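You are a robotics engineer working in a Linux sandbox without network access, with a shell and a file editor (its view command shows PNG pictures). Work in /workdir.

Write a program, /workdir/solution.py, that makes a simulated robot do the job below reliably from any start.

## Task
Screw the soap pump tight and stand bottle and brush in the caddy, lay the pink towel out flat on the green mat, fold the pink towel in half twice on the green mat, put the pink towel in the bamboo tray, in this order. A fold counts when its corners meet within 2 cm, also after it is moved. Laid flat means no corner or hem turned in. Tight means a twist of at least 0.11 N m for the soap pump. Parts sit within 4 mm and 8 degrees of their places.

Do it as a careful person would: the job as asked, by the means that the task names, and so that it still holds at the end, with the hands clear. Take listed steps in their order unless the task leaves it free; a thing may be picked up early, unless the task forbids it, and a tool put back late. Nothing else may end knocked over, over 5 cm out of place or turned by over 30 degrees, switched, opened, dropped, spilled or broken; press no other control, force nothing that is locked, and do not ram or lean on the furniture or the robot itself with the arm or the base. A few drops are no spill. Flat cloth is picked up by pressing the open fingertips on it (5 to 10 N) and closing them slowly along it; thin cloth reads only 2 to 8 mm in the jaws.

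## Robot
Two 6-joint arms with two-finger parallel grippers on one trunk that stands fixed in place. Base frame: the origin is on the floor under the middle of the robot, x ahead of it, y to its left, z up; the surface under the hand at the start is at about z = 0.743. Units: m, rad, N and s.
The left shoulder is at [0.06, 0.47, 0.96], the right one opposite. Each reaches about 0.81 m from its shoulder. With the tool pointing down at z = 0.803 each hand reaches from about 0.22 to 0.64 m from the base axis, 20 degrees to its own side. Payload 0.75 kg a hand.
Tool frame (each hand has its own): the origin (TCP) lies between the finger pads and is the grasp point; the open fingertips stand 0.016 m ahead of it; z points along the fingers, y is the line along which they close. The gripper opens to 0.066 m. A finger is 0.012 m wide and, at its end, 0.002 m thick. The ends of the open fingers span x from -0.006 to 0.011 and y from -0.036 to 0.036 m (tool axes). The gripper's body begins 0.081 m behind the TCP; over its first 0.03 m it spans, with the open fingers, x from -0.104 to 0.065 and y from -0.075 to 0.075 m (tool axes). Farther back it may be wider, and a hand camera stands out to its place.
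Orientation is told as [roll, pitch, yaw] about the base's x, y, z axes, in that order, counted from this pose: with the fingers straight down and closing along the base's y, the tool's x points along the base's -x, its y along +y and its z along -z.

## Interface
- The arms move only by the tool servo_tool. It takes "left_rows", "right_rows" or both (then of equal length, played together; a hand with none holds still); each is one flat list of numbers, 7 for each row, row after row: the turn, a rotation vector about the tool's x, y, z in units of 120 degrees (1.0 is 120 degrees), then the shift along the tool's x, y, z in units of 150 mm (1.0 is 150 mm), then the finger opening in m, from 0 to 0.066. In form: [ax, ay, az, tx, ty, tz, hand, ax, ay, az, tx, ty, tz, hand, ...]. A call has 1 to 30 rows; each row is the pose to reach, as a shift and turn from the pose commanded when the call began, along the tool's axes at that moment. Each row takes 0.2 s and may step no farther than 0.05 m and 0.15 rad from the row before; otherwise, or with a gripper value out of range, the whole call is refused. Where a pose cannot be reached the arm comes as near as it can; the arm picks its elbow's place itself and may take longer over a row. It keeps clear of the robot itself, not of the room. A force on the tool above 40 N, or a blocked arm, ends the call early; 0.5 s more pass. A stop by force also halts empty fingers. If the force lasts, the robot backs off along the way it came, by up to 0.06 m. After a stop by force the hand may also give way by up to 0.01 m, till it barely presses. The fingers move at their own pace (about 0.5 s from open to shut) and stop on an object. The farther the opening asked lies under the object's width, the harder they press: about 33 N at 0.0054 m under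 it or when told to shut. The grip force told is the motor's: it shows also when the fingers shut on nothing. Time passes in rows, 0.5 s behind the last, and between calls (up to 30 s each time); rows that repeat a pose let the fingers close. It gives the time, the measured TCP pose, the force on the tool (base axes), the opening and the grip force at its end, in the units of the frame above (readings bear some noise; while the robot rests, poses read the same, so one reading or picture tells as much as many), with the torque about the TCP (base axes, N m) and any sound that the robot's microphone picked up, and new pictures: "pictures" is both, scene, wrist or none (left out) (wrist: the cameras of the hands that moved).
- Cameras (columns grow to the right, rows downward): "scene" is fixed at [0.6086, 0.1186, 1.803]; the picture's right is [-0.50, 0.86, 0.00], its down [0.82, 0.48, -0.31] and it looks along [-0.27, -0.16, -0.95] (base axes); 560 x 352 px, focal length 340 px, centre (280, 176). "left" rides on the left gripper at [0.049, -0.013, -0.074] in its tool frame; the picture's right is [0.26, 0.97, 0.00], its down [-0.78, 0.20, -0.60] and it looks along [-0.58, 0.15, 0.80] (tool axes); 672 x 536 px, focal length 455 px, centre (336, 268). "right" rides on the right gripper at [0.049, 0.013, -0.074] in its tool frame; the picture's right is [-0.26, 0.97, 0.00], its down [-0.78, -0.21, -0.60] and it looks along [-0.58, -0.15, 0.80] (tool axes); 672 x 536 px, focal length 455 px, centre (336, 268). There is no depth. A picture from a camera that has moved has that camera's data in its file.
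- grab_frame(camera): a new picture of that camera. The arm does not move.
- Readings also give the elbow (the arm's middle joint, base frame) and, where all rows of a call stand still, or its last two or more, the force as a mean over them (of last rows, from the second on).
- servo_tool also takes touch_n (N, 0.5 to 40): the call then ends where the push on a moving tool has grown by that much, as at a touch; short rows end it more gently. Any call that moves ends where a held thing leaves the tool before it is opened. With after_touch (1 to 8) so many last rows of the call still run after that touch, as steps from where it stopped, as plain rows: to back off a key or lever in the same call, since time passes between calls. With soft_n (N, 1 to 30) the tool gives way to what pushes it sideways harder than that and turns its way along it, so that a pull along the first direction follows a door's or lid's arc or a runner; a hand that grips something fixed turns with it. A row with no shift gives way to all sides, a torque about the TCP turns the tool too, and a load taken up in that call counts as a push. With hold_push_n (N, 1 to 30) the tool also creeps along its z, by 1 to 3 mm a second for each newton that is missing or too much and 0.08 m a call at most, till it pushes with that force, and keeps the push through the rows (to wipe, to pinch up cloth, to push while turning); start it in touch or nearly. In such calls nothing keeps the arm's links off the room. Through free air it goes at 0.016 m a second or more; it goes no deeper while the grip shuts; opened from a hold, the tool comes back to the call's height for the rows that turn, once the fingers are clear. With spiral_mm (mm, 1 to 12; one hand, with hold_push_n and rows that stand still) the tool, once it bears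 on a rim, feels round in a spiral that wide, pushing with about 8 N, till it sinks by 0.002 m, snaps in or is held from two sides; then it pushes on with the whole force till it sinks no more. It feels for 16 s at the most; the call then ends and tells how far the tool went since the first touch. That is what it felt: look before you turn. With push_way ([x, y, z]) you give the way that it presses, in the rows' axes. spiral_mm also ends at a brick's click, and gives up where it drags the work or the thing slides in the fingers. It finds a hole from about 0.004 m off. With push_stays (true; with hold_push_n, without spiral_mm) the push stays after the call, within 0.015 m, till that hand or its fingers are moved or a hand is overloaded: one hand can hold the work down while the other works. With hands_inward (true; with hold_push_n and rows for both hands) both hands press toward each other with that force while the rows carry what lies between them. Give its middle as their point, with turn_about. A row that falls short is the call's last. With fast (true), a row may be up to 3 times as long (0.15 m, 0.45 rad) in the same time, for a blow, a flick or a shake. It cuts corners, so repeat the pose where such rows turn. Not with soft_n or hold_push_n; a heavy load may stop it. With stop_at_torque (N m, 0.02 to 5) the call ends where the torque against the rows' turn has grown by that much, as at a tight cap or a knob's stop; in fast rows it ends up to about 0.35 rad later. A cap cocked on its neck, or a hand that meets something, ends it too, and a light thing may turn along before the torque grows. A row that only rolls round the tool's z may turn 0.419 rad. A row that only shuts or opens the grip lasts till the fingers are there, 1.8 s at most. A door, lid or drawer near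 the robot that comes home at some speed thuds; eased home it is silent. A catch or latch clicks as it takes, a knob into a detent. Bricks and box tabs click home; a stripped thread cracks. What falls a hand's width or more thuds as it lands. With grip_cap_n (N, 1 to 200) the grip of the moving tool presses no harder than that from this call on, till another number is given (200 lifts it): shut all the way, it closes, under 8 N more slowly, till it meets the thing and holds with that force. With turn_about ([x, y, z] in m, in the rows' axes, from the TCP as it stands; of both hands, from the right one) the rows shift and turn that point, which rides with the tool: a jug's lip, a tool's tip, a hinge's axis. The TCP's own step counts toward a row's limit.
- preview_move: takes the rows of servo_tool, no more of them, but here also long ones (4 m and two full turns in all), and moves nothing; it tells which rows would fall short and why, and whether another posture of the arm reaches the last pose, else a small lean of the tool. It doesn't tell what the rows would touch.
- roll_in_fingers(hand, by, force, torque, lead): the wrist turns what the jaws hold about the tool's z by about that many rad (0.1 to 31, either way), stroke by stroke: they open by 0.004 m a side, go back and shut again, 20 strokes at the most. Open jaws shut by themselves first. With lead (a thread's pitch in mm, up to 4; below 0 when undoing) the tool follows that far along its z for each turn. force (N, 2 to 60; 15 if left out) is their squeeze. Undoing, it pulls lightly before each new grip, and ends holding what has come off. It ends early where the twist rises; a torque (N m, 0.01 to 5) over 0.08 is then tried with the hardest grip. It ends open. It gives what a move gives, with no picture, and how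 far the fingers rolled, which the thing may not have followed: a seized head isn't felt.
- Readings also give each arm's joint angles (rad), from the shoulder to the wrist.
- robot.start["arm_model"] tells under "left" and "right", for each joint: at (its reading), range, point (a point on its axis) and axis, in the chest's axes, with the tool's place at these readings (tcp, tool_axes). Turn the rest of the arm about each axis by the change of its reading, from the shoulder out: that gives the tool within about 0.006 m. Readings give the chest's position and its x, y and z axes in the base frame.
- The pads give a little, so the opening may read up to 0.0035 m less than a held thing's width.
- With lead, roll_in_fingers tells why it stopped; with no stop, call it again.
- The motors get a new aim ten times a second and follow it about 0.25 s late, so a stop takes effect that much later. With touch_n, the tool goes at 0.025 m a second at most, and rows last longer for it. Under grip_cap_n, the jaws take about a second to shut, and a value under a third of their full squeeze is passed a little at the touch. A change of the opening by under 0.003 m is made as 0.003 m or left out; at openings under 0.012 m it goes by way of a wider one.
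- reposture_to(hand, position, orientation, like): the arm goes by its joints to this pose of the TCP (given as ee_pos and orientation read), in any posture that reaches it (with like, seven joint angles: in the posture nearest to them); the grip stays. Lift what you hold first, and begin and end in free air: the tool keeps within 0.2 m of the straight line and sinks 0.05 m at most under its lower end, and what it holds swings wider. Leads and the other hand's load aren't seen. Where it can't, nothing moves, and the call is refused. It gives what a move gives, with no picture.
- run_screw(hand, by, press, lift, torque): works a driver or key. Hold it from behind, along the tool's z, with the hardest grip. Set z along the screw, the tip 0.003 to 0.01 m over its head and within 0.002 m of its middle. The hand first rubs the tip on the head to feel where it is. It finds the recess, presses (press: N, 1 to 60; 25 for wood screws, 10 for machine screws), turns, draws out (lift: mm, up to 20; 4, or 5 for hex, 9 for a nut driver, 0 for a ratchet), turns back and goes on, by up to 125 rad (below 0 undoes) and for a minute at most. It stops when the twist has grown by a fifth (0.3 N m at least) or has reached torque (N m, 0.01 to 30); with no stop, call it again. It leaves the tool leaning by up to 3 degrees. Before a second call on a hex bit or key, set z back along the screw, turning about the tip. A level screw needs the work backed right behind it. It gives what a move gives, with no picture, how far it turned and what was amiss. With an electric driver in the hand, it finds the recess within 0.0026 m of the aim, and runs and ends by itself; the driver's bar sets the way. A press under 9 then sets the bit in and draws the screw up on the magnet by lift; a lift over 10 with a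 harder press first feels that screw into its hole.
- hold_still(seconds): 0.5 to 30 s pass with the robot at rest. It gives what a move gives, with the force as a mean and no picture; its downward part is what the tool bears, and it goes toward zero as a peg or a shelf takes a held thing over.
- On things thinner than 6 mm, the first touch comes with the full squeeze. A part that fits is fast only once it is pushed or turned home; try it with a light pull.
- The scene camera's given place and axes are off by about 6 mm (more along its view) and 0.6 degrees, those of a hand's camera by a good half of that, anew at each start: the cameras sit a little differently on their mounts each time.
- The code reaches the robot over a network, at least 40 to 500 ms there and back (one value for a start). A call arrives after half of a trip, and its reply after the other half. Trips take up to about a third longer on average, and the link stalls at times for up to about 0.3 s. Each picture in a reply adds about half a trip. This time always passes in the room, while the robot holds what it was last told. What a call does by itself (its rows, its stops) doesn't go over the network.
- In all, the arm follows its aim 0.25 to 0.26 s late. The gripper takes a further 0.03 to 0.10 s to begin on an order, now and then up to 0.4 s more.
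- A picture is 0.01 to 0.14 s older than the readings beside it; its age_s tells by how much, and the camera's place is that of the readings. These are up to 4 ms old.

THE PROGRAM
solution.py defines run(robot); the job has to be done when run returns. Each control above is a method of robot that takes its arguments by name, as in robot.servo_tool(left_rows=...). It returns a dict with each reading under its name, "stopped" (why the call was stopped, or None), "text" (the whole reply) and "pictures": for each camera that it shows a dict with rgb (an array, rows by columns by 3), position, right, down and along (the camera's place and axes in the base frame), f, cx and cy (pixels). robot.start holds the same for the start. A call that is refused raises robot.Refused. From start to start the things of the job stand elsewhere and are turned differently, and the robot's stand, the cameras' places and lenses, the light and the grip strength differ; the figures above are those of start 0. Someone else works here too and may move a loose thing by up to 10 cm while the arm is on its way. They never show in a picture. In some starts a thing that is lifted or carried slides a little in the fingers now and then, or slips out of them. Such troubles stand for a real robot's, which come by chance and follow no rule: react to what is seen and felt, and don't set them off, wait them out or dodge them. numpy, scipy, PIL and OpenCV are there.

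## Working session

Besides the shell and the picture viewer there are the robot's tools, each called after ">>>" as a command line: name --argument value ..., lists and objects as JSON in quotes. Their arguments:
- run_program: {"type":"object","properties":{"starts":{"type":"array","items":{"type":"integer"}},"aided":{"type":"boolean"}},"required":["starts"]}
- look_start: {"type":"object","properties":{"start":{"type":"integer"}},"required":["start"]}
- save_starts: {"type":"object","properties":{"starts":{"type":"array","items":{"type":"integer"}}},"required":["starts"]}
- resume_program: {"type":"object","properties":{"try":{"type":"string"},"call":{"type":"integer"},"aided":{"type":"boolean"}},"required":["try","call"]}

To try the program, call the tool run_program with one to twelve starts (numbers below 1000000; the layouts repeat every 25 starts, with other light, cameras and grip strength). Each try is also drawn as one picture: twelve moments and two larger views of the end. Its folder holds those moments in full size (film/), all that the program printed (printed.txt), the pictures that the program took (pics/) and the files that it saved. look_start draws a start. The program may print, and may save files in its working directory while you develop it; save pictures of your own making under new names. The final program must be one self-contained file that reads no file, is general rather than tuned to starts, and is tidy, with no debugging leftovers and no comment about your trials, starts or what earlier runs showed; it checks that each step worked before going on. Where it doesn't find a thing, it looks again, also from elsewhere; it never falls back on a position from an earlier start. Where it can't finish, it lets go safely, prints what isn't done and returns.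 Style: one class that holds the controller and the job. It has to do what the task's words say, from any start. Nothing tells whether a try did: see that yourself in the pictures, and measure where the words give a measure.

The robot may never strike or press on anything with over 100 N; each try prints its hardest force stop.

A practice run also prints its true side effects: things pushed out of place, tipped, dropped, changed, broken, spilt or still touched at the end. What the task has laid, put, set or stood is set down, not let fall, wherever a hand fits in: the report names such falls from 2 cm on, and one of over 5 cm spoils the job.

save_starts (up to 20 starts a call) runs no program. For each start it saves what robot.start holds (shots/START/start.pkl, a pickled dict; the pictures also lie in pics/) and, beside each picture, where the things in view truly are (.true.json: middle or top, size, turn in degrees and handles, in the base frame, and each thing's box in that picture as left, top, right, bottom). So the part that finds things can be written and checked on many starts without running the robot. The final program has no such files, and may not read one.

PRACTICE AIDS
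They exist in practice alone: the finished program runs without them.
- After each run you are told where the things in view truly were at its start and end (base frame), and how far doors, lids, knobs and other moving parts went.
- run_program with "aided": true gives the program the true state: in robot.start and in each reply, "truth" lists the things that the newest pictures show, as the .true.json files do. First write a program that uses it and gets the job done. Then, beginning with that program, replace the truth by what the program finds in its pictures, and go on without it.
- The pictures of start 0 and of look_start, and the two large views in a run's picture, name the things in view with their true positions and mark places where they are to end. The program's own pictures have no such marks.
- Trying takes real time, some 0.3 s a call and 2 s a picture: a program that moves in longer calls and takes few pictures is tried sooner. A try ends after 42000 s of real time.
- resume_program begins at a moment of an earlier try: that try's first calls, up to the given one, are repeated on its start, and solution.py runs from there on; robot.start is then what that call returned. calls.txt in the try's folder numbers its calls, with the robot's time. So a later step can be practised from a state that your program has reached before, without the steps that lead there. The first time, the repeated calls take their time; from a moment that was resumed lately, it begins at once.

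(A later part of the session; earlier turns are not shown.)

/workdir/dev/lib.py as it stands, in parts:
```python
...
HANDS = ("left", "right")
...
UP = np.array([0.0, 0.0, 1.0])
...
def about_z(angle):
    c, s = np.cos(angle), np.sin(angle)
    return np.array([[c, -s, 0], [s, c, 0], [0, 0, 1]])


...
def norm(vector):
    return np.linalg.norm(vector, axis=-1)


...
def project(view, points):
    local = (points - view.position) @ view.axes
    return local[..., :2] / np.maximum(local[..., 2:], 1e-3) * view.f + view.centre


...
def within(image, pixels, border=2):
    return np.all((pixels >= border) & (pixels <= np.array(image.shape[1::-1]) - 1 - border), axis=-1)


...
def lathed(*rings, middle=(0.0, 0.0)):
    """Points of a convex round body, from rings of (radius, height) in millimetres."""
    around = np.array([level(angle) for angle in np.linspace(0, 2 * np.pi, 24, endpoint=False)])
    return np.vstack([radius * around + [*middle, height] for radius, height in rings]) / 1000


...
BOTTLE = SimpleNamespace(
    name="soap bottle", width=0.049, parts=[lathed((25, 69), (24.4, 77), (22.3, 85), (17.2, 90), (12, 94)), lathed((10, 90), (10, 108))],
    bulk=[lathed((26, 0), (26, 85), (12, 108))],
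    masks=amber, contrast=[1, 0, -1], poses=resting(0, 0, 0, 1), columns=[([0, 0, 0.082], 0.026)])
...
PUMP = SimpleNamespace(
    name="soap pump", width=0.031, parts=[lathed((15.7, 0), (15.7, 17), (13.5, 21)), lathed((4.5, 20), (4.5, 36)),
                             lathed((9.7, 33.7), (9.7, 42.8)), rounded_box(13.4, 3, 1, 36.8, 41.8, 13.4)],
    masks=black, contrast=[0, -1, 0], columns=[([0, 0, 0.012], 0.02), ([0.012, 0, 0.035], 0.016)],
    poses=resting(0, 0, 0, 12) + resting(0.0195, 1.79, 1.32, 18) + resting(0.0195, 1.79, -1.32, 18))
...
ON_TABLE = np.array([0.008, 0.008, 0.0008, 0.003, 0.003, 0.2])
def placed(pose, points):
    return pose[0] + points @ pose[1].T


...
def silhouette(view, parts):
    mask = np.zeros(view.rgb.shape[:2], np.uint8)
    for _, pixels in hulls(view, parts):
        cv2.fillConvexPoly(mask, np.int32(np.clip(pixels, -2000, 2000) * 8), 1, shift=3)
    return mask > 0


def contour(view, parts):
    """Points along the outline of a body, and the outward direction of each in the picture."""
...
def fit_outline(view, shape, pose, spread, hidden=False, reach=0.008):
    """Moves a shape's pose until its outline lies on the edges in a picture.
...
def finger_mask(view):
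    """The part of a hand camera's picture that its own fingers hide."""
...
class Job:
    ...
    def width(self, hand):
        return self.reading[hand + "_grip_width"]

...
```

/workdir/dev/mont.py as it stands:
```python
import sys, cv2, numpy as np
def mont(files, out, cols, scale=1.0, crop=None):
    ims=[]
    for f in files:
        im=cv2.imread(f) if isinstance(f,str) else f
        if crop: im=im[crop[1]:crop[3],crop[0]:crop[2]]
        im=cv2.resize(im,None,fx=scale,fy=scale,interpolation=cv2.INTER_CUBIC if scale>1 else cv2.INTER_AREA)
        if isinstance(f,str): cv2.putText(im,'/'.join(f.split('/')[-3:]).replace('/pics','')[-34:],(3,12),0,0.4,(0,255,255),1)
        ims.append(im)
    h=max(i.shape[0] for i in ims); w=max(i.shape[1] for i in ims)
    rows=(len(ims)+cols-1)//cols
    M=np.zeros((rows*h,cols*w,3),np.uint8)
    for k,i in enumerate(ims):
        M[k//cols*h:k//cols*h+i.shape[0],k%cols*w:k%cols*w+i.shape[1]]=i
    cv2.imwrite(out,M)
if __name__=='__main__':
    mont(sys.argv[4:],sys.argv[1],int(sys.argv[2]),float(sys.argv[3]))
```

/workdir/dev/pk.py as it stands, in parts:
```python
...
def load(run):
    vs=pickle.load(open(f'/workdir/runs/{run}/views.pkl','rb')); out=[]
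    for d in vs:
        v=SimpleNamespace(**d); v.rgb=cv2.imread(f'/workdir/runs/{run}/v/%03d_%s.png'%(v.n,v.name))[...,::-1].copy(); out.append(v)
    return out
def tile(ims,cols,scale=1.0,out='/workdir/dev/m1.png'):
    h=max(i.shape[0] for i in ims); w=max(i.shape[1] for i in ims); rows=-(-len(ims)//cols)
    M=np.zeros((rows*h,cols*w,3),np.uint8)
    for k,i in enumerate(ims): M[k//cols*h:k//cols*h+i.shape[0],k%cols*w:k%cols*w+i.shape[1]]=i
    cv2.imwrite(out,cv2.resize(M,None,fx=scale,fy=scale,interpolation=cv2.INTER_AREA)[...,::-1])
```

View /tmp/a.png

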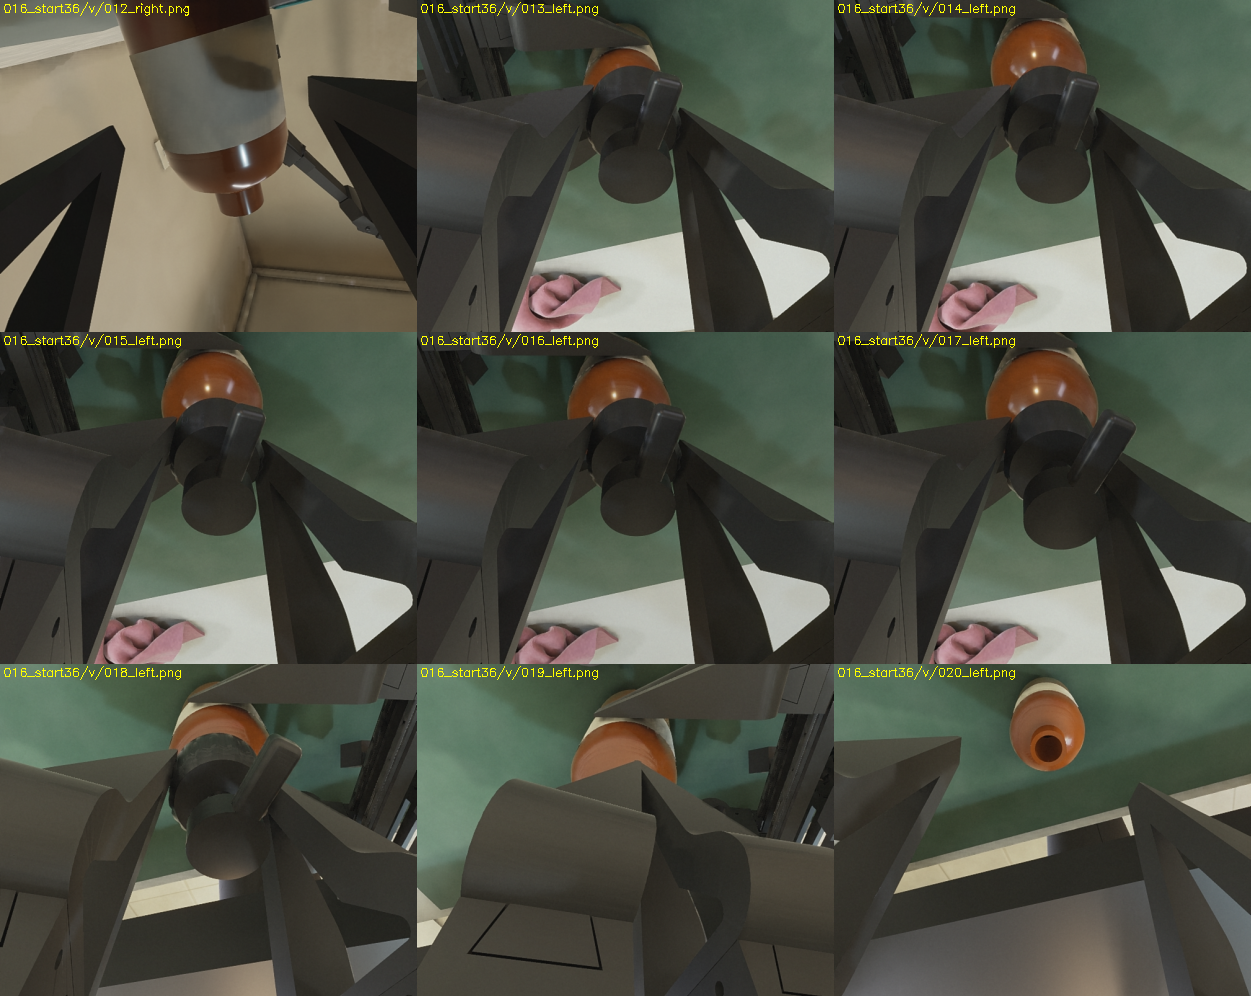

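```bash
cd /workdir/dev; cat pk.py ed.py; cat > /tmp/rel.py <<'E'
import sys; sys.path.insert(0,'/workdir/dev')
from lib import *
import pk
np.set_printoptions(precision=1,suppress=True,linewidth=170)
for run in ['016_start36','015_start36','015_start11']:
  V=pk.load(run)
  for v in V:
    if v.name!='left' or not v.truth: continue
    T={t['name']:t for t in v.truth}
    if 'soap pump' not in T or 'soap bottle' not in T: continue
    p,b=T['soap pump'],T['soap bottle']
    if p['centre'][2]<.85 or norm(np.array(p['centre'][:2])-b['centre'][:2])>.04 or v.width['left']<.02: continue
    R=about_z(np.radians(p['yaw']-90)); p0=np.array(p['centre'])-R@[.0055,0,.0215]; b0=np.array(b['centre'])-.054*UP
    hp=v.pose['left']; g=(hp[0]-.0215*UP,R)
    pose,q=fit_outline(v,PUMP,g,[.003]*3+[.02,.02,.1],reach=.005)
    hid=cv2.dilate(silhouette(v,[placed(pose,x) for x in PUMP.parts]).view(np.uint8),np.ones((7,7),np.uint8))>0
    bp,qb=fit_outline(v,BOTTLE,(b0+(pose[0]-p0)*[1,1,0],np.eye(3)),[.008,.008,.008,.003,.003,.1],hid)
    print(run,v.n,v.t,'pump err',1000*(pose[0]-p0),'q%.2f'%q,'bottle err',1000*(bp[0]-b0),'q%.2f'%qb,'rel',1000*(pose[0]-placed(bp,.108*UP)),'true',1000*(p0-b0-.108*UP),p['tilt'],b['tilt'])
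E
python3 /tmp/rel.py; grep -n "true\|sunk\|spiral\|roll" ../runs/015_start{11,36}/log.txt | cut -c1-260 | head -30
```

```text
import sys,pickle,cv2,numpy as np
sys.path.insert(0,'/workdir/dev')
from lib import *
def load(run):
    vs=pickle.load(open(f'/workdir/runs/{run}/views.pkl','rb')); out=[]
    for d in vs:
        v=SimpleNamespace(**d); v.rgb=cv2.imread(f'/workdir/runs/{run}/v/%03d_%s.png'%(v.n,v.name))[...,::-1].copy(); out.append(v)
    return out
def tile(ims,cols,scale=1.0,out='/workdir/dev/m1.png'):
    h=max(i.shape[0] for i in ims); w=max(i.shape[1] for i in ims); rows=-(-len(ims)//cols)
    M=np.zeros((rows*h,cols*w,3),np.uint8)
    for k,i in enumerate(ims): M[k//cols*h:k//cols*h+i.shape[0],k%cols*w:k%cols*w+i.shape[1]]=i
    cv2.imwrite(out,cv2.resize(M,None,fx=scale,fy=scale,interpolation=cv2.INTER_AREA)[...,::-1])
def sub(f,*pairs):
    s=open(f).read()
    for a,b in pairs:
        assert a in s,(f,a)
        s=s.replace(a,b)
    open(f,'w').write(s)
def between(f,a,b,new):
    s=open(f).read(); i=s.index(a); k=s.index(b,i+1) if b else len(s)
    open(f,'w').write(s[:i]+new+s[k:])
016_start36 13 88.7 pump err [-2.6  1.1  3.5] q0.96 bottle err [-1.  -0.1  0.4] q0.84 rel [-21.9  10.3  36.6] true [-20.3   9.1  33.5] 1 0
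016_start36 14 90.1 pump err [-3.2 -0.   4.3] q1.00 bottle err [-2.6 -0.6  5.6] q0.79 rel [-3.   4.6 14.2] true [-2.3  4.1 15.5] 1 0
016_start36 15 97.5 pump err [-3.2 -1.   3.6] q1.00 bottle err [-2.4 -1.2  5.6] q0.82 rel [-2.1  1.3  5.5] true [-1.3  1.1  7.5] 1 0
016_start36 16 100.8 pump err [-3.3 -1.   4.1] q1.00 bottle err [-2.2 -1.3  4.4] q0.82 rel [-2.5  5.4  1.2] true [-1.3  5.1  1.5] 1 0
016_start36 17 106.5 pump err [-2.2 -2.3  3.3] q0.97 bottle err [-2.1 -1.2  6.4] q0.81 rel [ 0.   3.4 -3.5] true [ 0.2  4.4 -0.5] 3 0
016_start36 18 110.3 pump err [-2.4 -0.3  3. ] q0.88 bottle err [-4.8  0.1 -1.6] q0.98 rel [10.2 -0.8  5.2] true [ 7.9 -0.3  0.5] 3 0
015_start36 23 105.5 pump err [-3.  -0.7  4.3] q0.96 bottle err [-2.7 -1.3  5.5] q0.82 rel [-2.2 -1.6 29.2] true [-1.9 -2.1 30.5] 1 0
015_start36 24 107.0 pump err [-3.5 -1.9  5. ] q0.99 bottle err [-3.5 -2.1  8.1] q0.93 rel [-1.9  0.1  7.4] true [-1.9 -0.1 10.5] 1 0
015_start36 25 112.3 pump err [-2.4 -0.7  3.9] q1.00 bottle err [-3.  -2.   7.6] q0.93 rel [-0.3  0.1 -0.2] true [-0.9 -1.1  3.5] 1 0
015_start36 26 114.7 pump err [-3.  -0.8  3.5] q0.99 bottle err [-3.1 -1.9  7.4] q0.93 rel [-0.8  1.  -1.4] true [-0.9 -0.1  2.5] 1 0
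015_start36 27 131.6 pump err [-2.6 -0.4  4.4] q1.00 bottle err [-1.7 -1.2  7.2] q1.00 rel [-10.8  -4.3  -1.2] true [-9.9 -5.1  1.5] 2 1
015_start36 28 133.4 pump err [-3.2 -0.1  4.1] q1.00 bottle err [-2.7 -1.1  5.2] q0.91 rel [-9.2 -4.4  0.4] true [-8.7 -5.4  1.5] 2 1
015_start11 23 94.0 pump err [-2.1 -0.1  4.6] q0.97 bottle err [-1.2 -1.1  6.4] q0.95 rel [-2.2 -0.8 25.6] true [-1.2 -1.8 27.5] 1 0
015_start11 24 95.0 pump err [-2.4  0.1  4.6] q1.00 bottle err [-1.6 -0.6  7.1] q0.99 rel [-2.  0.  7.] true [-1.2 -0.7  9.5] 0 0
015_start11 25 96.1 pump err [-1.5 -1.2  5.3] q1.00 bottle err [-1.5 -1.2  7.6] q0.99 rel [-0.2  1.3 -1.8] true [-0.2  1.3  0.5] 0 0
015_start11 26 98.1 pump err [-2.8 -0.2  4.6] q0.97 bottle err [-1.8 -0.9  7.6] q0.99 rel [ 0.8  0.  -5.5] true [ 1.8 -0.7 -2.5] 1 0
015_start11 27 115.7 pump err [-2.2 -0.6  4.5] q0.97 bottle err [-1.5 -1.7  7.2] q0.89 rel [ 0.   1.3 -9.2] true [ 0.8  0.3 -6.5] 1 1
015_start11 28 155.2 pump err [  1.4  -6.7 -13.3] q0.59 bottle err [-0.3 -0.8  3.9] q1.00 rel [  3.7  -4.7 -24.6] true [ 2.   1.2 -7.5] 1 1
015_start11 29 170.5 pump err [ -4.1  -8.4 -15.5] q0.48 bottle err [-1.2 -0.7  2.7] q0.91 rel [ -1.3  -5.9 -25.6] true [ 1.6  1.7 -7.5] 1 1
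015_start11 30 186.2 pump err [-10.9 -15.3  -9.3] q0.42 bottle err [-1.6 -0.8  4.8] q0.77 rel [ -7.8 -12.  -21.5] true [ 1.6  2.5 -7.5] 2 2
015_start11 31 198.7 pump err [-14.2 -10.7  44.5] q0.17 bottle err [-8.5 -5.9 -0. ] q0.24 rel [-5.1 -5.3 38. ] true [ 0.6 -0.5 -6.5] 0 0
015_start11 32 205.1 pump err [-73.2 316.9  94.5] q0.21 bottle err [-73.2 316.9   0. ] q0.00 rel [ 0.6 -0.5 88. ] true [ 0.6 -0.5 -6.5] 0 0
015_start11 33 207.5 pump err [-48.7  66.  152.7] q0.17 bottle err [-48.7  66.    0. ] q0.00 rel [  0.6  -0.5 146.2] true [ 0.6 -0.5 -6.5] 0 0
015_start11 35 214.7 pump err [-49.9 388.8 106.1] q0.13 bottle err [-49.9 388.8   0. ] q0.00 rel [ 0.6 -0.5 99.6] true [ 0.6 -0.5 -6.5] 0 0
015_start11 36 216.1 pump err [ 54.2 392.5  91.9] q0.09 bottle err [ 54.2 392.5   0. ] q0.00 rel [ 0.6 -0.5 85.4] true [ 0.6 -0.5 -6.5] 0 0
015_start11 37 218.1 pump err [222.4 390.2  93.9] q0.00 bottle err [222.2 391.1  -0. ] q0.09 rel [ 0.8 -1.3 87.4] true [ 0.6 -0.5 -6.5] 0 0
015_start11 38 220.0 pump err [209.5 233.9  79.7] q0.03 bottle err [209.5 233.9   0. ] q0.00 rel [ 0.6 -0.5 73.2] true [ 0.6 -0.5 -6.5] 0 0
015_start11 39 221.8 pump err [ 66.7 237.4  98.3] q0.18 bottle err [ 66.7 237.4   0. ] q0.00 rel [ 0.6 -0.5 91.8] true [ 0.6 -0.5 -6.5] 0 0
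015_start11 40 223.4 pump err [-69.5 236.4 101.5] q0.09 bottle err [-69.5 236.4   0. ] q0.00 rel [ 0.6 -0.5 95. ] true [ 0.6 -0.5 -6.5] 0 0
015_start11 41 225.5 pump err [-51.   67.5 150.6] q0.15 bottle err [-51.   67.5   0. ] q0.00 rel [  0.6  -0.5 144.1] true [ 0.6 -0.5 -6.5] 0 0
015_start11 42 226.7 pump err [-73.6  86.1  91.2] q0.12 bottle err [-73.6  86.1   0. ] q0.00 rel [ 0.6 -0.5 84.7] true [ 0.6 -0.5 -6.5] 0 0
015_start11 43 227.9 pump err [-49.8  65.5 148.4] q0.15 bottle err [-49.8  65.5   0. ] q0.00 rel [  0.6  -0.5 141.9] true [ 0.6 -0.5 -6.5] 0 0
015_start11 44 229.6 pump err [72.3 76.6 86.8] q0.00 bottle err [72.3 76.6  0. ] q0.00 rel [ 0.6 -0.5 80.3] true [ 0.6 -0.5 -6.5] 0 0
../runs/015_start11/log.txt:11:[ 56.2]   true ('ottle', [333, 20, 797], 19.0, 0) F [-0.4, 2.1, -6.0] T [-0.2, -0.19, 0.01]
../runs/015_start11/log.txt:23:[ 96.1]   true (' pump', [329, 25, 873], -119.0, 0) ('ottle', [334, 21, 797], 19.0, 0) F [1.1, -3.4, 5.5] T [0.26, 0.07, 0.0]
../runs/015_start11/log.txt:25:[ 98.1] sunk 0.9
../runs/015_start11/log.txt:26:[ 98.1]   true (' pump', [332, 23, 870], -119.0, 1) ('ottle', [335, 21, 797], 18.0, 0) F [1.6, -3.0, 0.2] T [-0.34, -0.14, -0.02]
../runs/015_start11/log.txt:27:[115.7] spiral 9.4 time_s: 115.7
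../runs/015_start11/log.txt:36:[115.7]   true (' pump', [332, 23, 866], -120.0, 1) ('ottle', [336, 20, 797], 19.0, 1) F [-1.0, 14.9, 6.8] T [-1.64, 0.45, 0.04]
../runs/015_start11/log.txt:50:[155.2]   true (' pump', [332, 26, 866], -133.0, 1) ('ottle', [334, 21, 798], 19.0, 1) F [1.9, -2.4, 1.3] T [0.17, 0.08, -0.07]
../runs/015_start11/log.txt:63:[170.5]   true (' pump', [336, 26, 866], -163.0, 1) ('ottle', [336, 19, 798], 19.0, 1) F [1.9, -2.8, 0.4] T [0.2, 0.14, -0.04]
../runs/015_start11/log.txt:76:[186.2]   true (' pump', [337, 28, 866], -174.0, 2) ('ottle', [336, 20, 798], 19.0, 2) F [2.2, -3.3, 0.1] T [0.04, 0.07, -0.02]
../runs/015_start11/log.txt:77:[188.0] roll 0.01 z [319.8   5.2 849.2] w 65.8 F [2.8, -4.0, 0.8] T [0.08, 0.04, 0.03]   
../runs/015_start11/log.txt:78:[198.7]   true (' pump', [334, 23, 866], -174.0, 0) ('ottle', [334, 18, 797], 19.0, 0) F [4.0, -6.0, -3.4] T [-0.1, -0.04, -0.03]
../runs/015_start36/log.txt:11:[ 64.7]   true ('ottle', [333, 20, 797], 17.0, 0) F [-0.6, 0.9, -6.9] T [-0.2, -0.17, -0.02]
../runs/015_start36/log.txt:23:[112.3]   true (' pump', [329, 23, 876], -113.0, 1) ('ottle', [335, 22, 797], 17.0, 0) F [10.2, -14.6, -0.6] T [0.25, 0.15, -0.06]
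../runs/015_start36/log.txt:25:[114.7] sunk -1.3
../runs/015_start36/log.txt:26:[114.7]   true (' pump', [329, 24, 875], -113.0, 1) ('ottle', [335, 22, 797], 17.0, 0) F [-6.3, 10.9, -2.2] T [-0.21, -0.05, -0.01]
../runs/015_start36/log.txt:27:[131.6] spiral -0.2 time_s: 131.6
../runs/015_start36/log.txt:36:[131.6]   true (' pump', [319, 18, 874], -112.0, 2) ('ottle', [334, 21, 797], 17.0, 1) F [4.2, 4.0, 6.1] T [-0.77, 0.42, 0.13]
../runs/015_start36/log.txt:38:[133.4] roll 0.29 z [322.1  15.8 874.8] w 31.0 F [1.0, 0.2, -1.6] T [-0.12, -0.06, -0.01] stopped in row 3 (left hand): the torque grew by the amount asked; the commanded pose is now the measured one  
../runs/015_start36/log.txt:39:[133.4]   true (' pump', [321, 19, 874], -128.0, 2) ('ottle', [334, 21, 797], 18.0, 1) F [1.0, 0.2, -1.6] T [-0.12, -0.06, -0.01]
../runs/015_start36/log.txt:41:[144.0]   true (' pump', [261, 52, 764], 162.0, 180) ('ottle', [335, 21, 797], 18.0, 0) F [2.2, -4.7, -3.9] T [0.01, -0.07, 0.04]
```

```bash
cd /workdir; ls shots/0/pics start0/pics; cat shots/0/pics/*scene.true.json | python3 -c "
import json,sys
d=json.load(sys.stdin)
for t in (d if isinstance(d,list) else d.get('things',d)): print(json.dumps(t)[:700])"; cat runs/016_start36/printed.txt | tail -20 | cut -c1-400
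```

```text
shots/0/pics:
000_left.json
000_left.png
000_left.true.json
000_right.json
000_right.png
000_right.true.json
000_scene.json
000_scene.png
000_scene.true.json

start0/pics:
000_left.json
000_left.png
000_right.json
000_right.png
000_scene.json
000_scene.png
{"name": "stone caddy", "centre": [0.323, 0.336, 0.757], "size": [0.068, 0.136, 0.034], "yaw": -95.0, "tilt": 0, "foot_top_z": [0.74, 0.774], "box": [366, 217, 407, 266]}
{"name": "soap bottle", "centre": [0.481, 0.389, 0.794], "size": [0.05, 0.05, 0.108], "yaw": 145.0, "tilt": 0, "foot_top_z": [0.74, 0.848], "box": [371, 289, 397, 309]}
{"name": "nail brush", "centre": [0.439, 0.316, 0.773], "size": [0.038, 0.038, 0.066], "yaw": -94.0, "tilt": 0, "foot_top_z": [0.74, 0.806], "box": [357, 265, 373, 279]}
{"name": "soap pump", "centre": [0.336, 0.429, 0.753], "size": [0.032, 0.043, 0.043], "yaw": 58.0, "tilt": 103, "foot_top_z": [0.728, 0.779], "box": [406, 251, 419, 270]}
{"name": "pink towel", "centre": [0.608, -0.288, 0.766], "corners": [[0.54, -0.378, 0.748], [0.693, -0.38, 0.755], [0.59, -0.146, 0.743], [0.558, -0.174, 0.75]], "top_z": 0.813, "own_corners": [[0.627, -0.371, 0.743], [0.671, -0.278, 0.743], [0.59, -0.146, 0.743], [0.65, -0.344, 0.805]], "lies_open": 0.2, "box": [122, 188, 206, 245]}
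{"name": "green mat", "top": [0.38, -0.005, 0.743], "size": [0.52, 0.37], "yaw": -90.0}
{"name": "towel tray", "top": [0.37, -0.395, 0.746], "size": [0.196, 0.276], "yaw": -90.0}
{"name": "bamboo tray", "centre": [0.37, -0.395, 0.751], "size": [0.21, 0.29, 0.022], "yaw": -90.0, "tilt": 0, "foot_top_z": [0.74, 0.762], "box": [129, 97, 224, 194]}
```

```bash
cd /workdir/dev; cat src/p_towel.py; cat exp/tw3.py
```

```text
    # ------------------------------------------------------------ holding cloth

    def fingertip(self, hand):
        position, axes = self.goal(hand)
        return position + axes @ FINGERTIP

    def spin(self, hand):
        """How far the hand is rolled against the plane of its arm."""
        arm = self.arm[hand]
        return -arm.goal[5] * arm.links.sense[5] - arm.goal[3] * arm.links.sense[3] * np.cos(arm.goal[4])

    def easy_axes(self, hand, tip, spin):
        """The most upright tool that reaches a point with its fingertips."""
        out = self.outward(hand, tip)
        for lean in np.radians(np.arange(0, 120, 4)):
            axes = tool_axes(out + spin, lean, out)
            if self.within_reach(hand, tip - axes @ FINGERTIP, axes):
                return axes
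        raise Failure(f"the {hand} hand cannot reach {np.round(tip, 3)}")

    def pinch_axes(self, hand, tip, closing, freedom=0.0, roll=0.0):
        """A tool that closes about along a heading; roll lowers the finger that lies toward that heading."""
        out, options = self.outward(hand, tip), []
        for lean in np.radians(np.arange(0, 53, 4)):
            for off in np.linspace(-freedom, freedom, 9 if freedom else 1):
                yaw = out + wrap(closing + off - np.pi / 2 - out, np.pi)
                axes = turn(roll * level(closing + off + np.pi / 2)) @ tool_axes(yaw, lean)
                if all(self.within_reach(hand, tip + rise * UP - axes @ FINGERTIP, axes) for rise in (0, 0.04)):
                    options.append((lean + 0.7 * abs(off), axes))
        if not options:
            raise Failure(f"the {hand} hand cannot reach {np.round(tip, 3)}")
        return min(options, key=lambda option: option[0])[1]

    def trace(self, tips, axes=None, step=0.03, **options):
        """Leads the fingertips of one or both hands through lists of points, in step with each other."""
        legs = {hand: [] for hand in tips}
        for hand, points in tips.items():
            joints, spin = self.arm[hand].goal, self.spin(hand)
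            for k, point in enumerate(points):
                frame = axes[hand][k] if axes else self.easy_axes(hand, point, spin)
                leg = np.array([joints] + self.line(hand, point - frame @ FINGERTIP, frame, step / 3, joints))
                legs[hand].append(leg)
                joints = leg[-1]
        counts = [max(1, round(max(len(leg) - 1 for leg in both) / 3)) for both in zip(*legs.values())]
        return self.follow({hand: [row for leg, count in zip(legs[hand], counts) for row in resampled(leg, count)]
                            for hand in tips}, **options)

    def hover(self, hand, tip, axes, height=0.11):
        """Looks at a point of the table from just above, with the fingers open."""
        for lower in np.arange(0, height, 0.01):
            position = tip + (height - lower) * (0.3 * axes[:, 0] - axes[:, 2]) - axes @ FINGERTIP
            if self.within_reach(hand, position, axes):
                break
        self.swing(hand, position, axes, OPEN)
        return self.look(hand)

    def slide_fingers(self, ends, opening, rows, **options):
        """Moves the fingers steadily to an opening while the fingertips' middle goes to a point."""
        paths, openings = {}, {}
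        for hand, end in ends.items():
            axes, first = self.goal(hand)[1], self.arm[hand].goal
            last = self.line(hand, end - axes @ FINGERTIP)[-1]
            paths[hand] = list(resampled(np.array([first, last]), rows)) + [last] * 2
            openings[hand] = np.r_[np.linspace(self.arm[hand].opening, opening, rows + 1)[1:], opening, opening]
        return self.follow(paths, openings, free=False, **options)

    def pinch(self, grips, span=0.054, layers=1):
        """Presses the open fingertips on the cloth and closes them along it.

        A grip is (middle of the open fingertips, where they are to meet, tool axes)."""
        axes = {hand: [grip[2]] * 2 for hand, grip in grips.items()}
        rise = {hand: (LAYER * layers - PRESS + 0.005 * abs(frame[2, 0])) * UP for hand, (_, _, frame) in grips.items()}
        self.trace({hand: [grip[0] + rise[hand] + 0.045 * UP, grip[0] + rise[hand] + 0.02 * UP]
                    for hand, grip in grips.items()}, axes, openings=dict.fromkeys(grips, span))
        for _ in range(3):
            self.trace({hand: [grip[0] + rise[hand]] for hand, grip in grips.items()}, axes, 0.008, free=False)
            errors = {hand: self.pose(hand)[0][2] - self.goal(hand)[0][2] - PRESS for hand in grips}
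            self.say("press", mm(list(errors.values())))
            rise = {hand: rise[hand] + errors[hand] * UP for hand in grips}
            if min(errors.values()) > -0.0025:
                break
        self.slide_fingers({hand: grip[1] + rise[hand] for hand, grip in grips.items()}, 0.0, 10)
        self.trace({hand: [self.fingertip(hand) + 0.03 * UP] for hand in grips}, axes, 0.015)
        self.say("width", [mm(self.width(hand)) for hand in grips])
        return all(self.holds_cloth(hand) for hand in grips)

    def edge_grip(self, hand, edge, outward, span=0.054, roll=0.1, freedom=0.0):
        """A grip in which one finger holds the cloth down while the other sweeps its edge up against it."""
        edge = at_height(edge, MAT_Z)
        axes = self.pinch_axes(hand, edge, heading(outward), freedom, roll)
        across = axes[:, 1] * np.sign(axes[:, 1] @ outward)
        outer = edge + 0.006 * unit(at_height(across, 0))
        return outer - span / 2 * across - LAYER * UP, at_height(outer - span * across, MAT_Z) - 0.002 * UP, axes

    def holds_cloth(self, hand):
        return self.width(hand) > 0.001

    def watch(self, hand, target, distance, slant=0.4, bearing=None):
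        """A picture of a target from a hand's camera, taken as steeply as the arm allows."""
        camera = self.arm[hand].camera
        bearing = self.outward(hand, target) if bearing is None else bearing
        for slant in np.arange(slant, 1.7, 0.05):
            ahead, axes = tool_axes(bearing, slant)[:, 2], tool_axes(bearing, slant - 0.62)
            axes = turn(turn_between(axes @ camera.axes[:, 2], ahead)) @ axes
            position = target - distance * ahead - axes @ camera.position
            if self.within_reach(hand, position, axes):
                break
        self.travel(hand, position, axes, OPEN)
        return self.look(hand)

    def on_mat(self, x, y, z=0.0):
        return at_height(self.mat, MAT_Z) + about_z(self.mat[2]) @ [x, y, z]

    # ------------------------------------------------------------ spreading the towel

    def grab_heap(self):
        """Takes the towel anywhere. Returns the hand that holds it."""
        middle = GRID[cloth_map([self.look("scene")], MAT_Z + 0.02)[0]].mean(0) + MAT_Z * UP
        hand = "left" if middle[1] > 0.05 else "right"
        for attempt in range(3):
            cloth = cloth_map([self.watch(hand, middle, 0.42)], MAT_Z + 0.015)[0]
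            depth = cv2.distanceTransform(cloth.astype(np.uint8), cv2.DIST_L2, 5) * CELL
            points = GRID[depth > min(0.03 + 0.015 * attempt, 0.8 * depth.max())]
            point = at_height(points[np.argmin(norm(points - self.on_mat(0, 0)))], MAT_Z)
            axes = self.pinch_axes(hand, point, self.outward(hand, point) + np.pi / 2, 0.4)
            if self.pinch({hand: (point, point, axes)}, layers=2):
                return hand
        raise Failure("the towel could not be picked up")

    def hanging_length(self, hand, watcher):
        """Lifts the towel clear by one hand; the other's camera measures how far it hangs down."""
        side = SIDE[hand]
        top = np.array([0.35, 0.07 * side, 1.39])
        self.trace({hand: [(self.fingertip(hand) + top) / 2, top]}, step=0.045)
        view = self.watch(watcher, top - 0.4 * UP, 0.42, 1.42, 1.3 * side)
        parts = blobs(pink_mask(view), 500)
        if not parts or not self.holds_cloth(hand):
            raise Failure("the towel slipped from the fingers")
        ray, ahead = rays(view, outline(parts[0])), unit(at_height(top - view.position, 0))
        points = view.position + ray * ((top - view.position) @ ahead / (ray @ ahead))[:, None]
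        return top[2] - points[:, 2].min()

    def take_lowest_corner(self, hand, taker, length):
        """Trails the hanging towel's lowest corner on the mat, where the other hand pinches it."""
        side = SIDE[hand]
        first = np.array([0.37, -0.03 * side, MAT_Z + length + 0.015])
        self.trace({hand: [first, first + [0, 0.25 * side, -0.19]]}, step=0.035)
        spot = at_height(first + [0, 0.04 * side, 0], MAT_Z)
        for _ in range(3):
            view = self.watch(taker, spot, 0.33, 0.6, 1.3 * side)
            tip, inward = cloth_tip(cloth_map([view], MAT_Z + 0.005)[0], -side * level(np.pi / 2))
            self.say("corner", taker, mm(tip), inward)
            if self.variant % 2:
                point = at_height(tip + 0.025 * inward, MAT_Z)
                grip = point, point, self.pinch_axes(taker, point, heading(inward) + np.pi / 2, 0.6)
            else:
                grip = self.edge_grip(taker, tip + 0.005 * inward, -inward, freedom=0.3)
            if self.pinch({taker: grip}):
                return
        raise Failure("the towel's corner could not be picked up")

    def take_diagonal(self):
        """Passes the towel from hand to hand until they hold opposite corners."""
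        hand = self.grab_heap()
        for turn_number in range(5):
            other = HANDS[hand == "left"]
            length = self.hanging_length(hand, other)
            self.say("length", length); self.tw()
            self.take_lowest_corner(hand, other, length)
            if turn_number and length > 0.45:
                return
            self.trace({other: [np.array([0.37, 0.05 * SIDE[other], 1.05])]}, step=0.045)
            self.set_fingers(hand, OPEN)
            hand = other
        raise Failure("the towel's corners were not found")

    def lay_out(self, span, drop, x, y):
        """Lifts the towel taut between both hands and lays it down, ending with the hands at x, about y."""
        def point(hand, ahead, height, share=0.5):
            return self.on_mat(ahead, y + SIDE[hand] * span * share, height)

        start = x - drop - 0.03
        self.trace({hand: [point(hand, start + 0.1, drop + 0.06, 0.4), point(hand, start + 0.07, drop + 0.08),
                           point(hand, start + 0.02, drop + 0.02)] for hand in HANDS}, step=0.04)
        self.tw()
        self.trace({hand: [point(hand, x - 0.03, 0.035), point(hand, x, 0.018)] for hand in HANDS}, step=0.03)
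        self.tw()

    def take_long_edge(self):
        """From opposite corners, the left hand changes to the corner that shares a long edge with the right's."""
        self.lay_out(norm(TOWEL) - (0.05 if self.variant % 2 else 0.075), 0.235, 0.12, -0.05)
        self.set_fingers("left", OPEN)
        self.trace({"left": [self.fingertip("left") + 0.15 * UP]}, step=0.045)
        spot = self.on_mat(-0.1, 0.03)
        for _ in range(3):
            view = self.watch("left", spot, 0.33)
            tip, inward = cloth_tip(cloth_map([view], MAT_Z + 0.005)[0], level(np.radians(160)))
            self.say("flap", mm(tip), inward)
            if self.pinch({"left": self.edge_grip("left", tip + 0.005 * inward, -inward)}):
                return
        raise Failure("the towel's corner could not be picked up")
X,Y=level(0),level(np.pi/2)
def corners(j):
    c=np.array(j.tw()['own_corners']); c[:,2]=MAT_Z; m=c.mean(0)
    return {(sx,h):c[np.argmax((c-m)@[sx*1.5,SIDE[h],0])] for sx in(-1,1) for h in HANDS}
def let_go(j,shift,opening=.05):
    j.slide_fingers({h:j.fingertip(h)+d for h,d in shift.items()},opening,4)
    j.trace({h:[j.fingertip(h)+.12*UP] for h in shift},{h:[j.goal(h)[1]] for h in shift} if all(j.within_reach(h,j.goal(h)[0]+.12*UP,j.goal(h)[1]) for h in shift) else None,step=.04)
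def flat(j):
    j.take_diagonal(); j.take_long_edge()
    j.lay_out(TOWEL[1]-.06,.26,.14-.03,-.02); j.look('left'); j.look('right')
    let_go(j,{h:.02*unit(X+SIDE[h]*Y) for h in HANDS})
    j.tw(); j.look('left'); j.look('right'); j.state('flat')
def fold1(j,kind):
    c=corners(j); grips={}; outs={}; ends={}
    for h in HANDS:
        s=SIDE[h]
        if kind==0: out=s*Y; e=c[1,h]-.012*X
        if kind==1: out=X; e=c[1,h]-.015*s*Y
        if kind==2: out=unit(X+s*Y); e=c[1,h]-.005*out
        grips[h]=j.edge_grip(h,e,out); d=grips[h][1]-c[1,h]
        ends[h]=at_height(c[-1,h]+[abs(d[0])+[.02,.005,.01][kind],d[1],0],MAT_Z); outs[h]=.02*out*[-1,1,1]
    j.say('fold1',kind,j.pinch(grips))
    p={h:j.fingertip(h) for h in HANDS}; H=(p['left']-ends['left'])[0]/2
    j.trace({h:[p[h]+(ends[h]-p[h])*.25+.07*UP,at_height((p[h]+ends[h])/2,MAT_Z+H+.01),ends[h]+.04*X+.06*UP] for h in HANDS},{h:[grips[h][2],grips[h][2],j.pinch_axes(h,ends[h],heading(grips[h][2][:,1]))] for h in HANDS},step=.025)
    j.look('left'); j.look('right'); j.tw()
    j.trace({h:[ends[h]+.026*UP] for h in HANDS},{h:[j.goal(h)[1]] for h in HANDS},step=.02); j.tw(); j.look('left'); j.look('right')
    let_go(j,outs); j.tw(); j.look('left'); j.look('right'); j.state('fold1')
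def fold2(j,roll):
    c=np.array(j.tw()['own_corners']); c=c[np.argsort(c[:,1])]; h='right'
    e=c[:2].mean(0)+.06*X; e[1]=c[:2,1].min(); j.park('left')
    g=j.edge_grip(h,e,-Y,roll=roll); j.hover(h,g[1],g[2]); j.say('fold2',roll,j.pinch({h:g})); j.look(h)
    p=j.fingertip(h); R=j.pinch_axes(h,p,-np.pi/2)
    j.trace({h:[p+.1*UP,at_height(p,MAT_Z+.2)]},{h:[g[2],R]},step=.025); j.watch('left',j.on_mat(-.07,0),.4,.8,-1.4)
    c=np.array(j.tw()['own_corners']); c=c[np.argsort(c[:,2])]; t=at_height(c[:2].mean(0)+.06*X-.045*Y,MAT_Z+.04)
    R=j.easy_axes(h,t,-j.outward(h,t))
    j.trace({h:[t-.05*Y+.07*UP,t]},{h:[R]*2},step=.025); j.tw(); j.look('left')
    let_go(j,{h:.02*Y}); j.look(h); j.park(h); j.tw(); j.look('left'); j.state('fold2')
def run(robot):
    j=Dev(robot); j.quick()
    try:
        flat(j); fold1(j,j.variant%3); fold2(j,[.2,.7][j.variant//3%2])
    except Failure as e: j.say('FAIL',e)
    j.done()
```

```bash
cd /workdir/dev; cat > /tmp/rel2.py <<'E'
import sys; sys.path.insert(0,'/workdir/dev')
from lib import *
import pk
np.set_printoptions(precision=1,suppress=True,linewidth=170)
D=[]
for run,ns in [('016_start36',[13,14,15,16,17,18]),('015_start36',[23,24,25,26,27,28]),('015_start11',[23,24,25,26,27])]:
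  V=pk.load(run)
  for n in ns:
    v=V[n]; T={t['name']:t for t in v.truth}; p,b=T['soap pump'],T['soap bottle']
    R=about_z(np.radians(p['yaw']-90)); p0=np.array(p['centre'])-R@[.0055,0,.0215]; b0=np.array(b['centre'])-.054*UP
    pose,q=fit_outline(v,PUMP,(v.pose['left'][0]-.0215*UP,R),[.003]*3+[.02,.02,.1],reach=.005)
    hid=cv2.dilate(silhouette(v,[placed(pose,x) for x in PUMP.parts]).view(np.uint8),np.ones((7,7),np.uint8))>0
    D.append((v,pose,p0,b0,hid))
for rings in ([(25, 69), (24.4, 77), (22.3, 85), (17.2, 90), (12, 94)],[(25, 69), (25, 77), (22.8, 85), (17.2, 90), (12, 94)],[(25, 69), (25, 79), (22.8, 86), (17.2, 91), (12, 94)],[(25, 69),(25,80), (23.5, 86), (18, 91), (12, 94)]):
  BOTTLE.parts[0]=lathed(*rings)
  for sz in (.008,.003):
    E=[];Q=[]
    for v,pose,p0,b0,hid in D:
        bp,qb=fit_outline(v,BOTTLE,(b0+[-.002,0,.003],np.eye(3)),[.008,.008,sz,.003,.003,.1],hid)
        E.append(1000*((pose[0]-p0)-(bp[0]-b0))@v.pose['left'][1]); Q.append(qb)
    print(rings,sz,np.mean(E,0),np.std(E,0),'%.2f'%np.mean(Q))
v,pose,p0,b0,hid=D[9]; ims=[]
for v,pose,p0,b0,hid in (D[0],D[2],D[9],D[13]):
    bp,qb=fit_outline(v,BOTTLE,(b0+[-.002,0,.003],np.eye(3)),[.008,.008,.008,.003,.003,.1],hid)
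    im=cv2.resize(v.rgb,None,fx=2,fy=2)
    for sh,ps,c in((BOTTLE,bp,(0,255,255)),(PUMP,pose,(255,255,0))):
        for x in project(v,contour(v,[placed(ps,q) for q in sh.parts])[0]): cv2.circle(im,tuple(np.int32(x*2+1)),1,c,-1)
    ims.append(im[:640,380:980])
pk.tile(ims,2,1,'/tmp/a.png')
E
python3 /tmp/rel2.py
```

```text
[(25, 69), (24.4, 77), (22.3, 85), (17.2, 90), (12, 94)] 0.008 [0.7 0.3 2.4] [0.6 0.6 1.8] 0.92
[(25, 69), (24.4, 77), (22.3, 85), (17.2, 90), (12, 94)] 0.003 [ 1.1 -0.2 -0. ] [0.5 0.4 0.6] 0.87
[(25, 69), (25, 77), (22.8, 85), (17.2, 90), (12, 94)] 0.008 [1.  0.2 0.4] [0.5 0.6 1.2] 0.92
[(25, 69), (25, 77), (22.8, 85), (17.2, 90), (12, 94)] 0.003 [ 1.1  0.  -0.4] [0.5 0.5 0.6] 0.90
[(25, 69), (25, 79), (22.8, 86), (17.2, 91), (12, 94)] 0.008 [ 1.2  0.1 -0.7] [0.5 0.6 1. ] 0.92
[(25, 69), (25, 79), (22.8, 86), (17.2, 91), (12, 94)] 0.003 [ 1.2  0.1 -0.8] [0.5 0.6 0.5] 0.92
[(25, 69), (25, 80), (23.5, 86), (18, 91), (12, 94)] 0.008 [ 1.3  0.1 -1.5] [0.5 0.6 1.2] 0.91
[(25, 69), (25, 80), (23.5, 86), (18, 91), (12, 94)] 0.003 [ 1.3  0.1 -1.1] [0.5 0.6 0.6] 0.92
```

View /tmp/a.png

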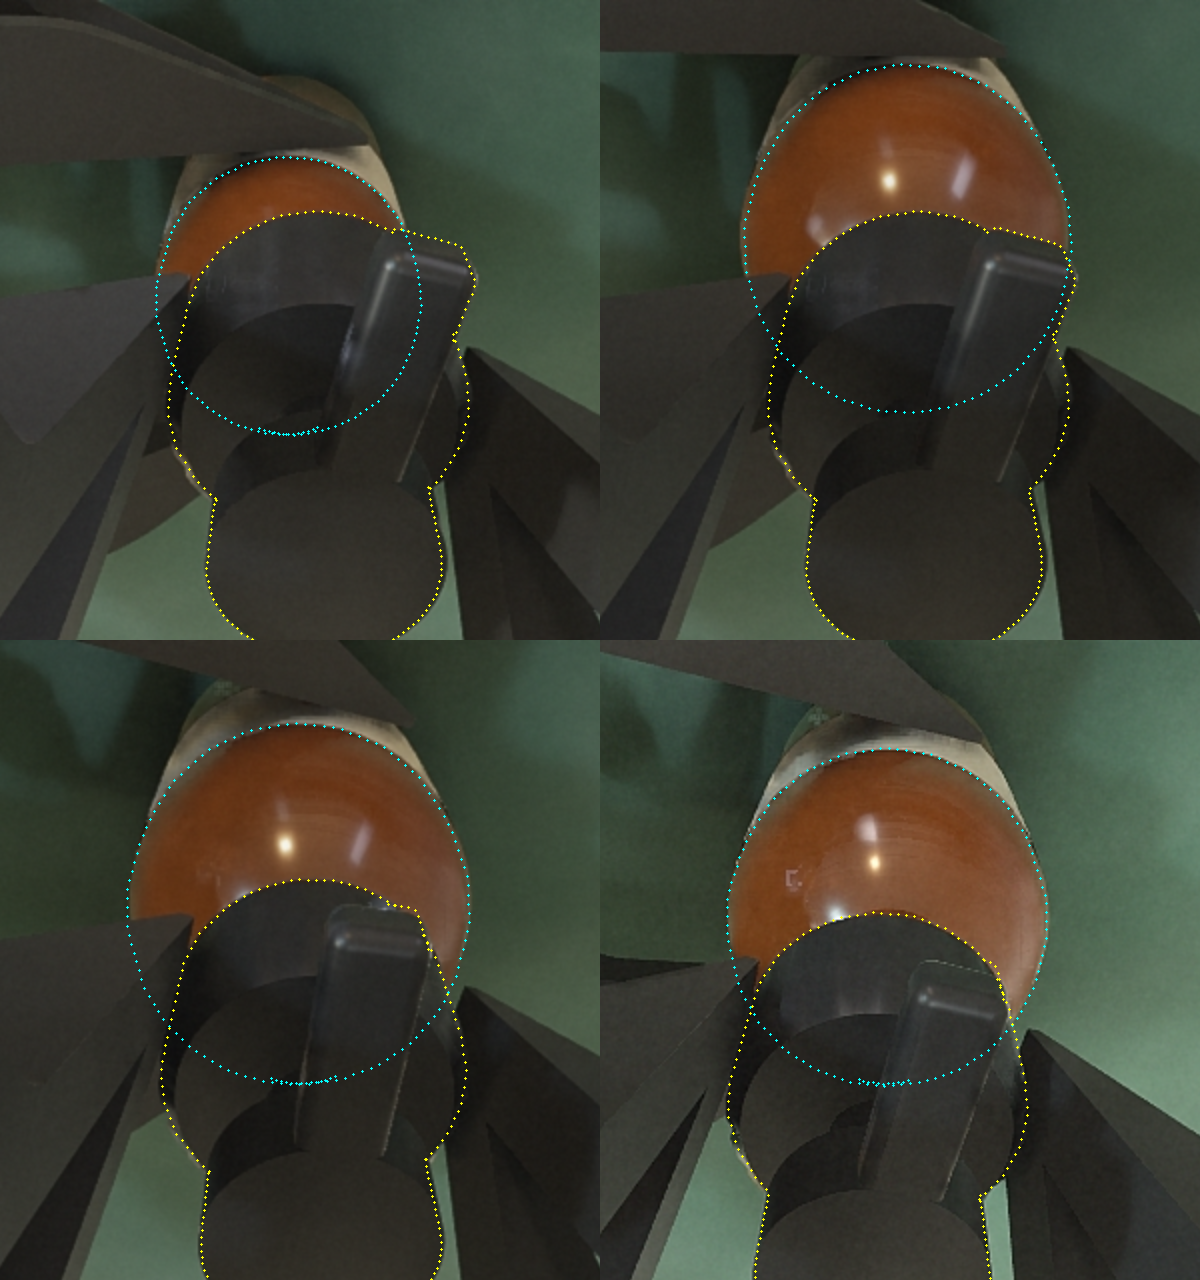

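```bash
cd /workdir/runs; python3 ../dev/mont.py /tmp/a.png 3 0.6 016_start36/v/0{23,24,31,32,33,35}_*.png
```

```text
(no output)
```

View /tmp/a.png

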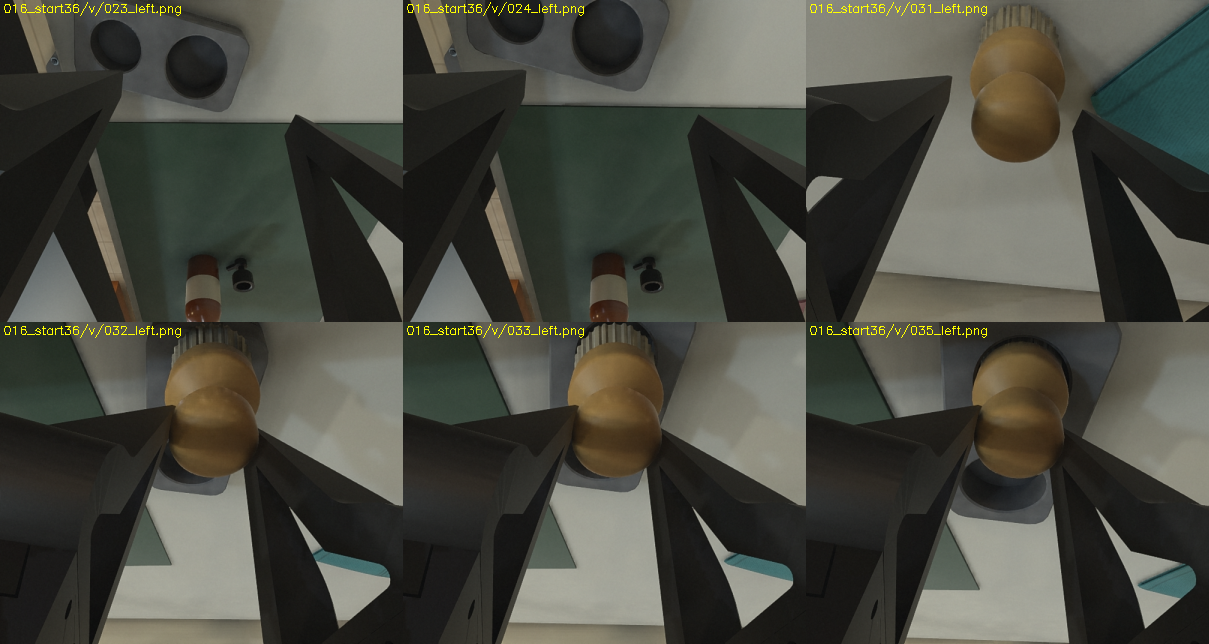

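```bash
cd /workdir/dev; cat > /tmp/rel3.py <<'E'
import sys,glob; sys.path.insert(0,'/workdir/dev')
from lib import *
import pk
np.set_printoptions(precision=1,suppress=True,linewidth=170)
BOTTLE.parts[0]=lathed((25,69),(25,78),(22.8,85.5),(17.2,90.5),(12,94))
D=[]
for r in sorted(glob.glob('/workdir/runs/01[56]_*')):
    try: V=pk.load(r.split('/')[-1])
    except Exception: continue
    for v in V:
        if v.name=='scene' or not v.truth: continue
        T={t['name']:t for t in v.truth}; b=T.get('soap bottle')
        if not b or b['tilt']>2: continue
        if 'soap pump' in T and T['soap pump']['centre'][2]>.82 and v.name=='left': continue
        c=np.array(b['centre']); px=project(v,c+.03*UP)
        if norm(c-v.position)<.36 and within(v.rgb,px,40) and not finger_mask(v)[int(px[1]),int(px[0])]: D.append((v,c-.054*UP))
print(len(D))
for con in ([1,0,-1],[1,-1,0],[1,-.6,-.4],[.8,-1,-.2]):
    BOTTLE.contrast=con
    for name in HANDS:
        R=[(*fit_outline(v,BOTTLE,(b0+[.003,-.003,0],np.eye(3)),ON_TABLE),b0) for v,b0 in D if v.name==name]
        q=np.array([r[1] for r in R]); E=np.array([1000*(r[0][0]-r[2]) for r in R])
        print(con,name,len(R),np.round(np.percentile(q,[0,10,50])*100),E.mean(0),E.std(0))
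E
python3 /tmp/rel3.py
```

```text
100
[1, 0, -1] left 92 [24. 69. 80.] [-2.2  0.6  0.2] [1.9 2.3 0.5]
[1, 0, -1] right 8 [37. 40. 45.] [-4.5 -7.6  0.4] [1.3 1.7 0.1]
[1, -1, 0] left 92 [20. 59. 78.] [-2.2  0.6  0.3] [1.9 2.3 0.5]
[1, -1, 0] right 8 [32. 34. 39.] [-4.3 -7.5  0.4] [1.3 1.6 0.1]
[1, -0.6, -0.4] left 92 [22. 63. 78.] [-2.2  0.6  0.2] [1.9 2.3 0.4]
[1, -0.6, -0.4] right 8 [37. 37. 43.] [-4.3 -7.6  0.4] [1.3 1.7 0.1]
[0.8, -1, -0.2] left 92 [33. 72. 87.] [-2.4  0.7  0.3] [1.9 2.3 0.5]
[0.8, -1, -0.2] right 8 [38. 42. 50.] [-4.7 -7.6  0.4] [1.3 1.6 0.1]
```

```bash
cd /workdir/dev; cat >> /tmp/rel3.py <<'E'
BOTTLE.contrast=[.8,-1,-.2]; ims=[]
for v,b0 in D:
    if v.name!='right': continue
    p,q=fit_outline(v,BOTTLE,(b0,np.eye(3)),[.008,.008,.006,.01,.01,.1],reach=.012); print(1000*(p[0]-b0),q)
    im=v.rgb.copy()
    for x in project(v,contour(v,[placed(p,q) for q in BOTTLE.parts])[0]): cv2.circle(im,tuple(np.int32(x+.5)),1,(0,255,255),-1)
    ims.append(im[60:420,200:540])
pk.tile(ims,4,1,'/tmp/a.png')
E
sed -i 's/^for con in .*/for con in ():/' /tmp/rel3.py; python3 /tmp/rel3.py
```

```text
100
[2.  3.3 6. ] 0.7039473684210527
[-0.7 -0.6  4.3] 0.6583850931677019
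[4.  6.7 6.9] 0.8079470198675497
[2.1 4.1 7.1] 0.625
[-0.1  0.8  5.6] 0.6423841059602649
[-0.5 -0.4  4.6] 0.620253164556962
[0.9 4.7 6.9] 0.6013513513513513
[-1.7 -1.7  3.6] 0.656441717791411
```

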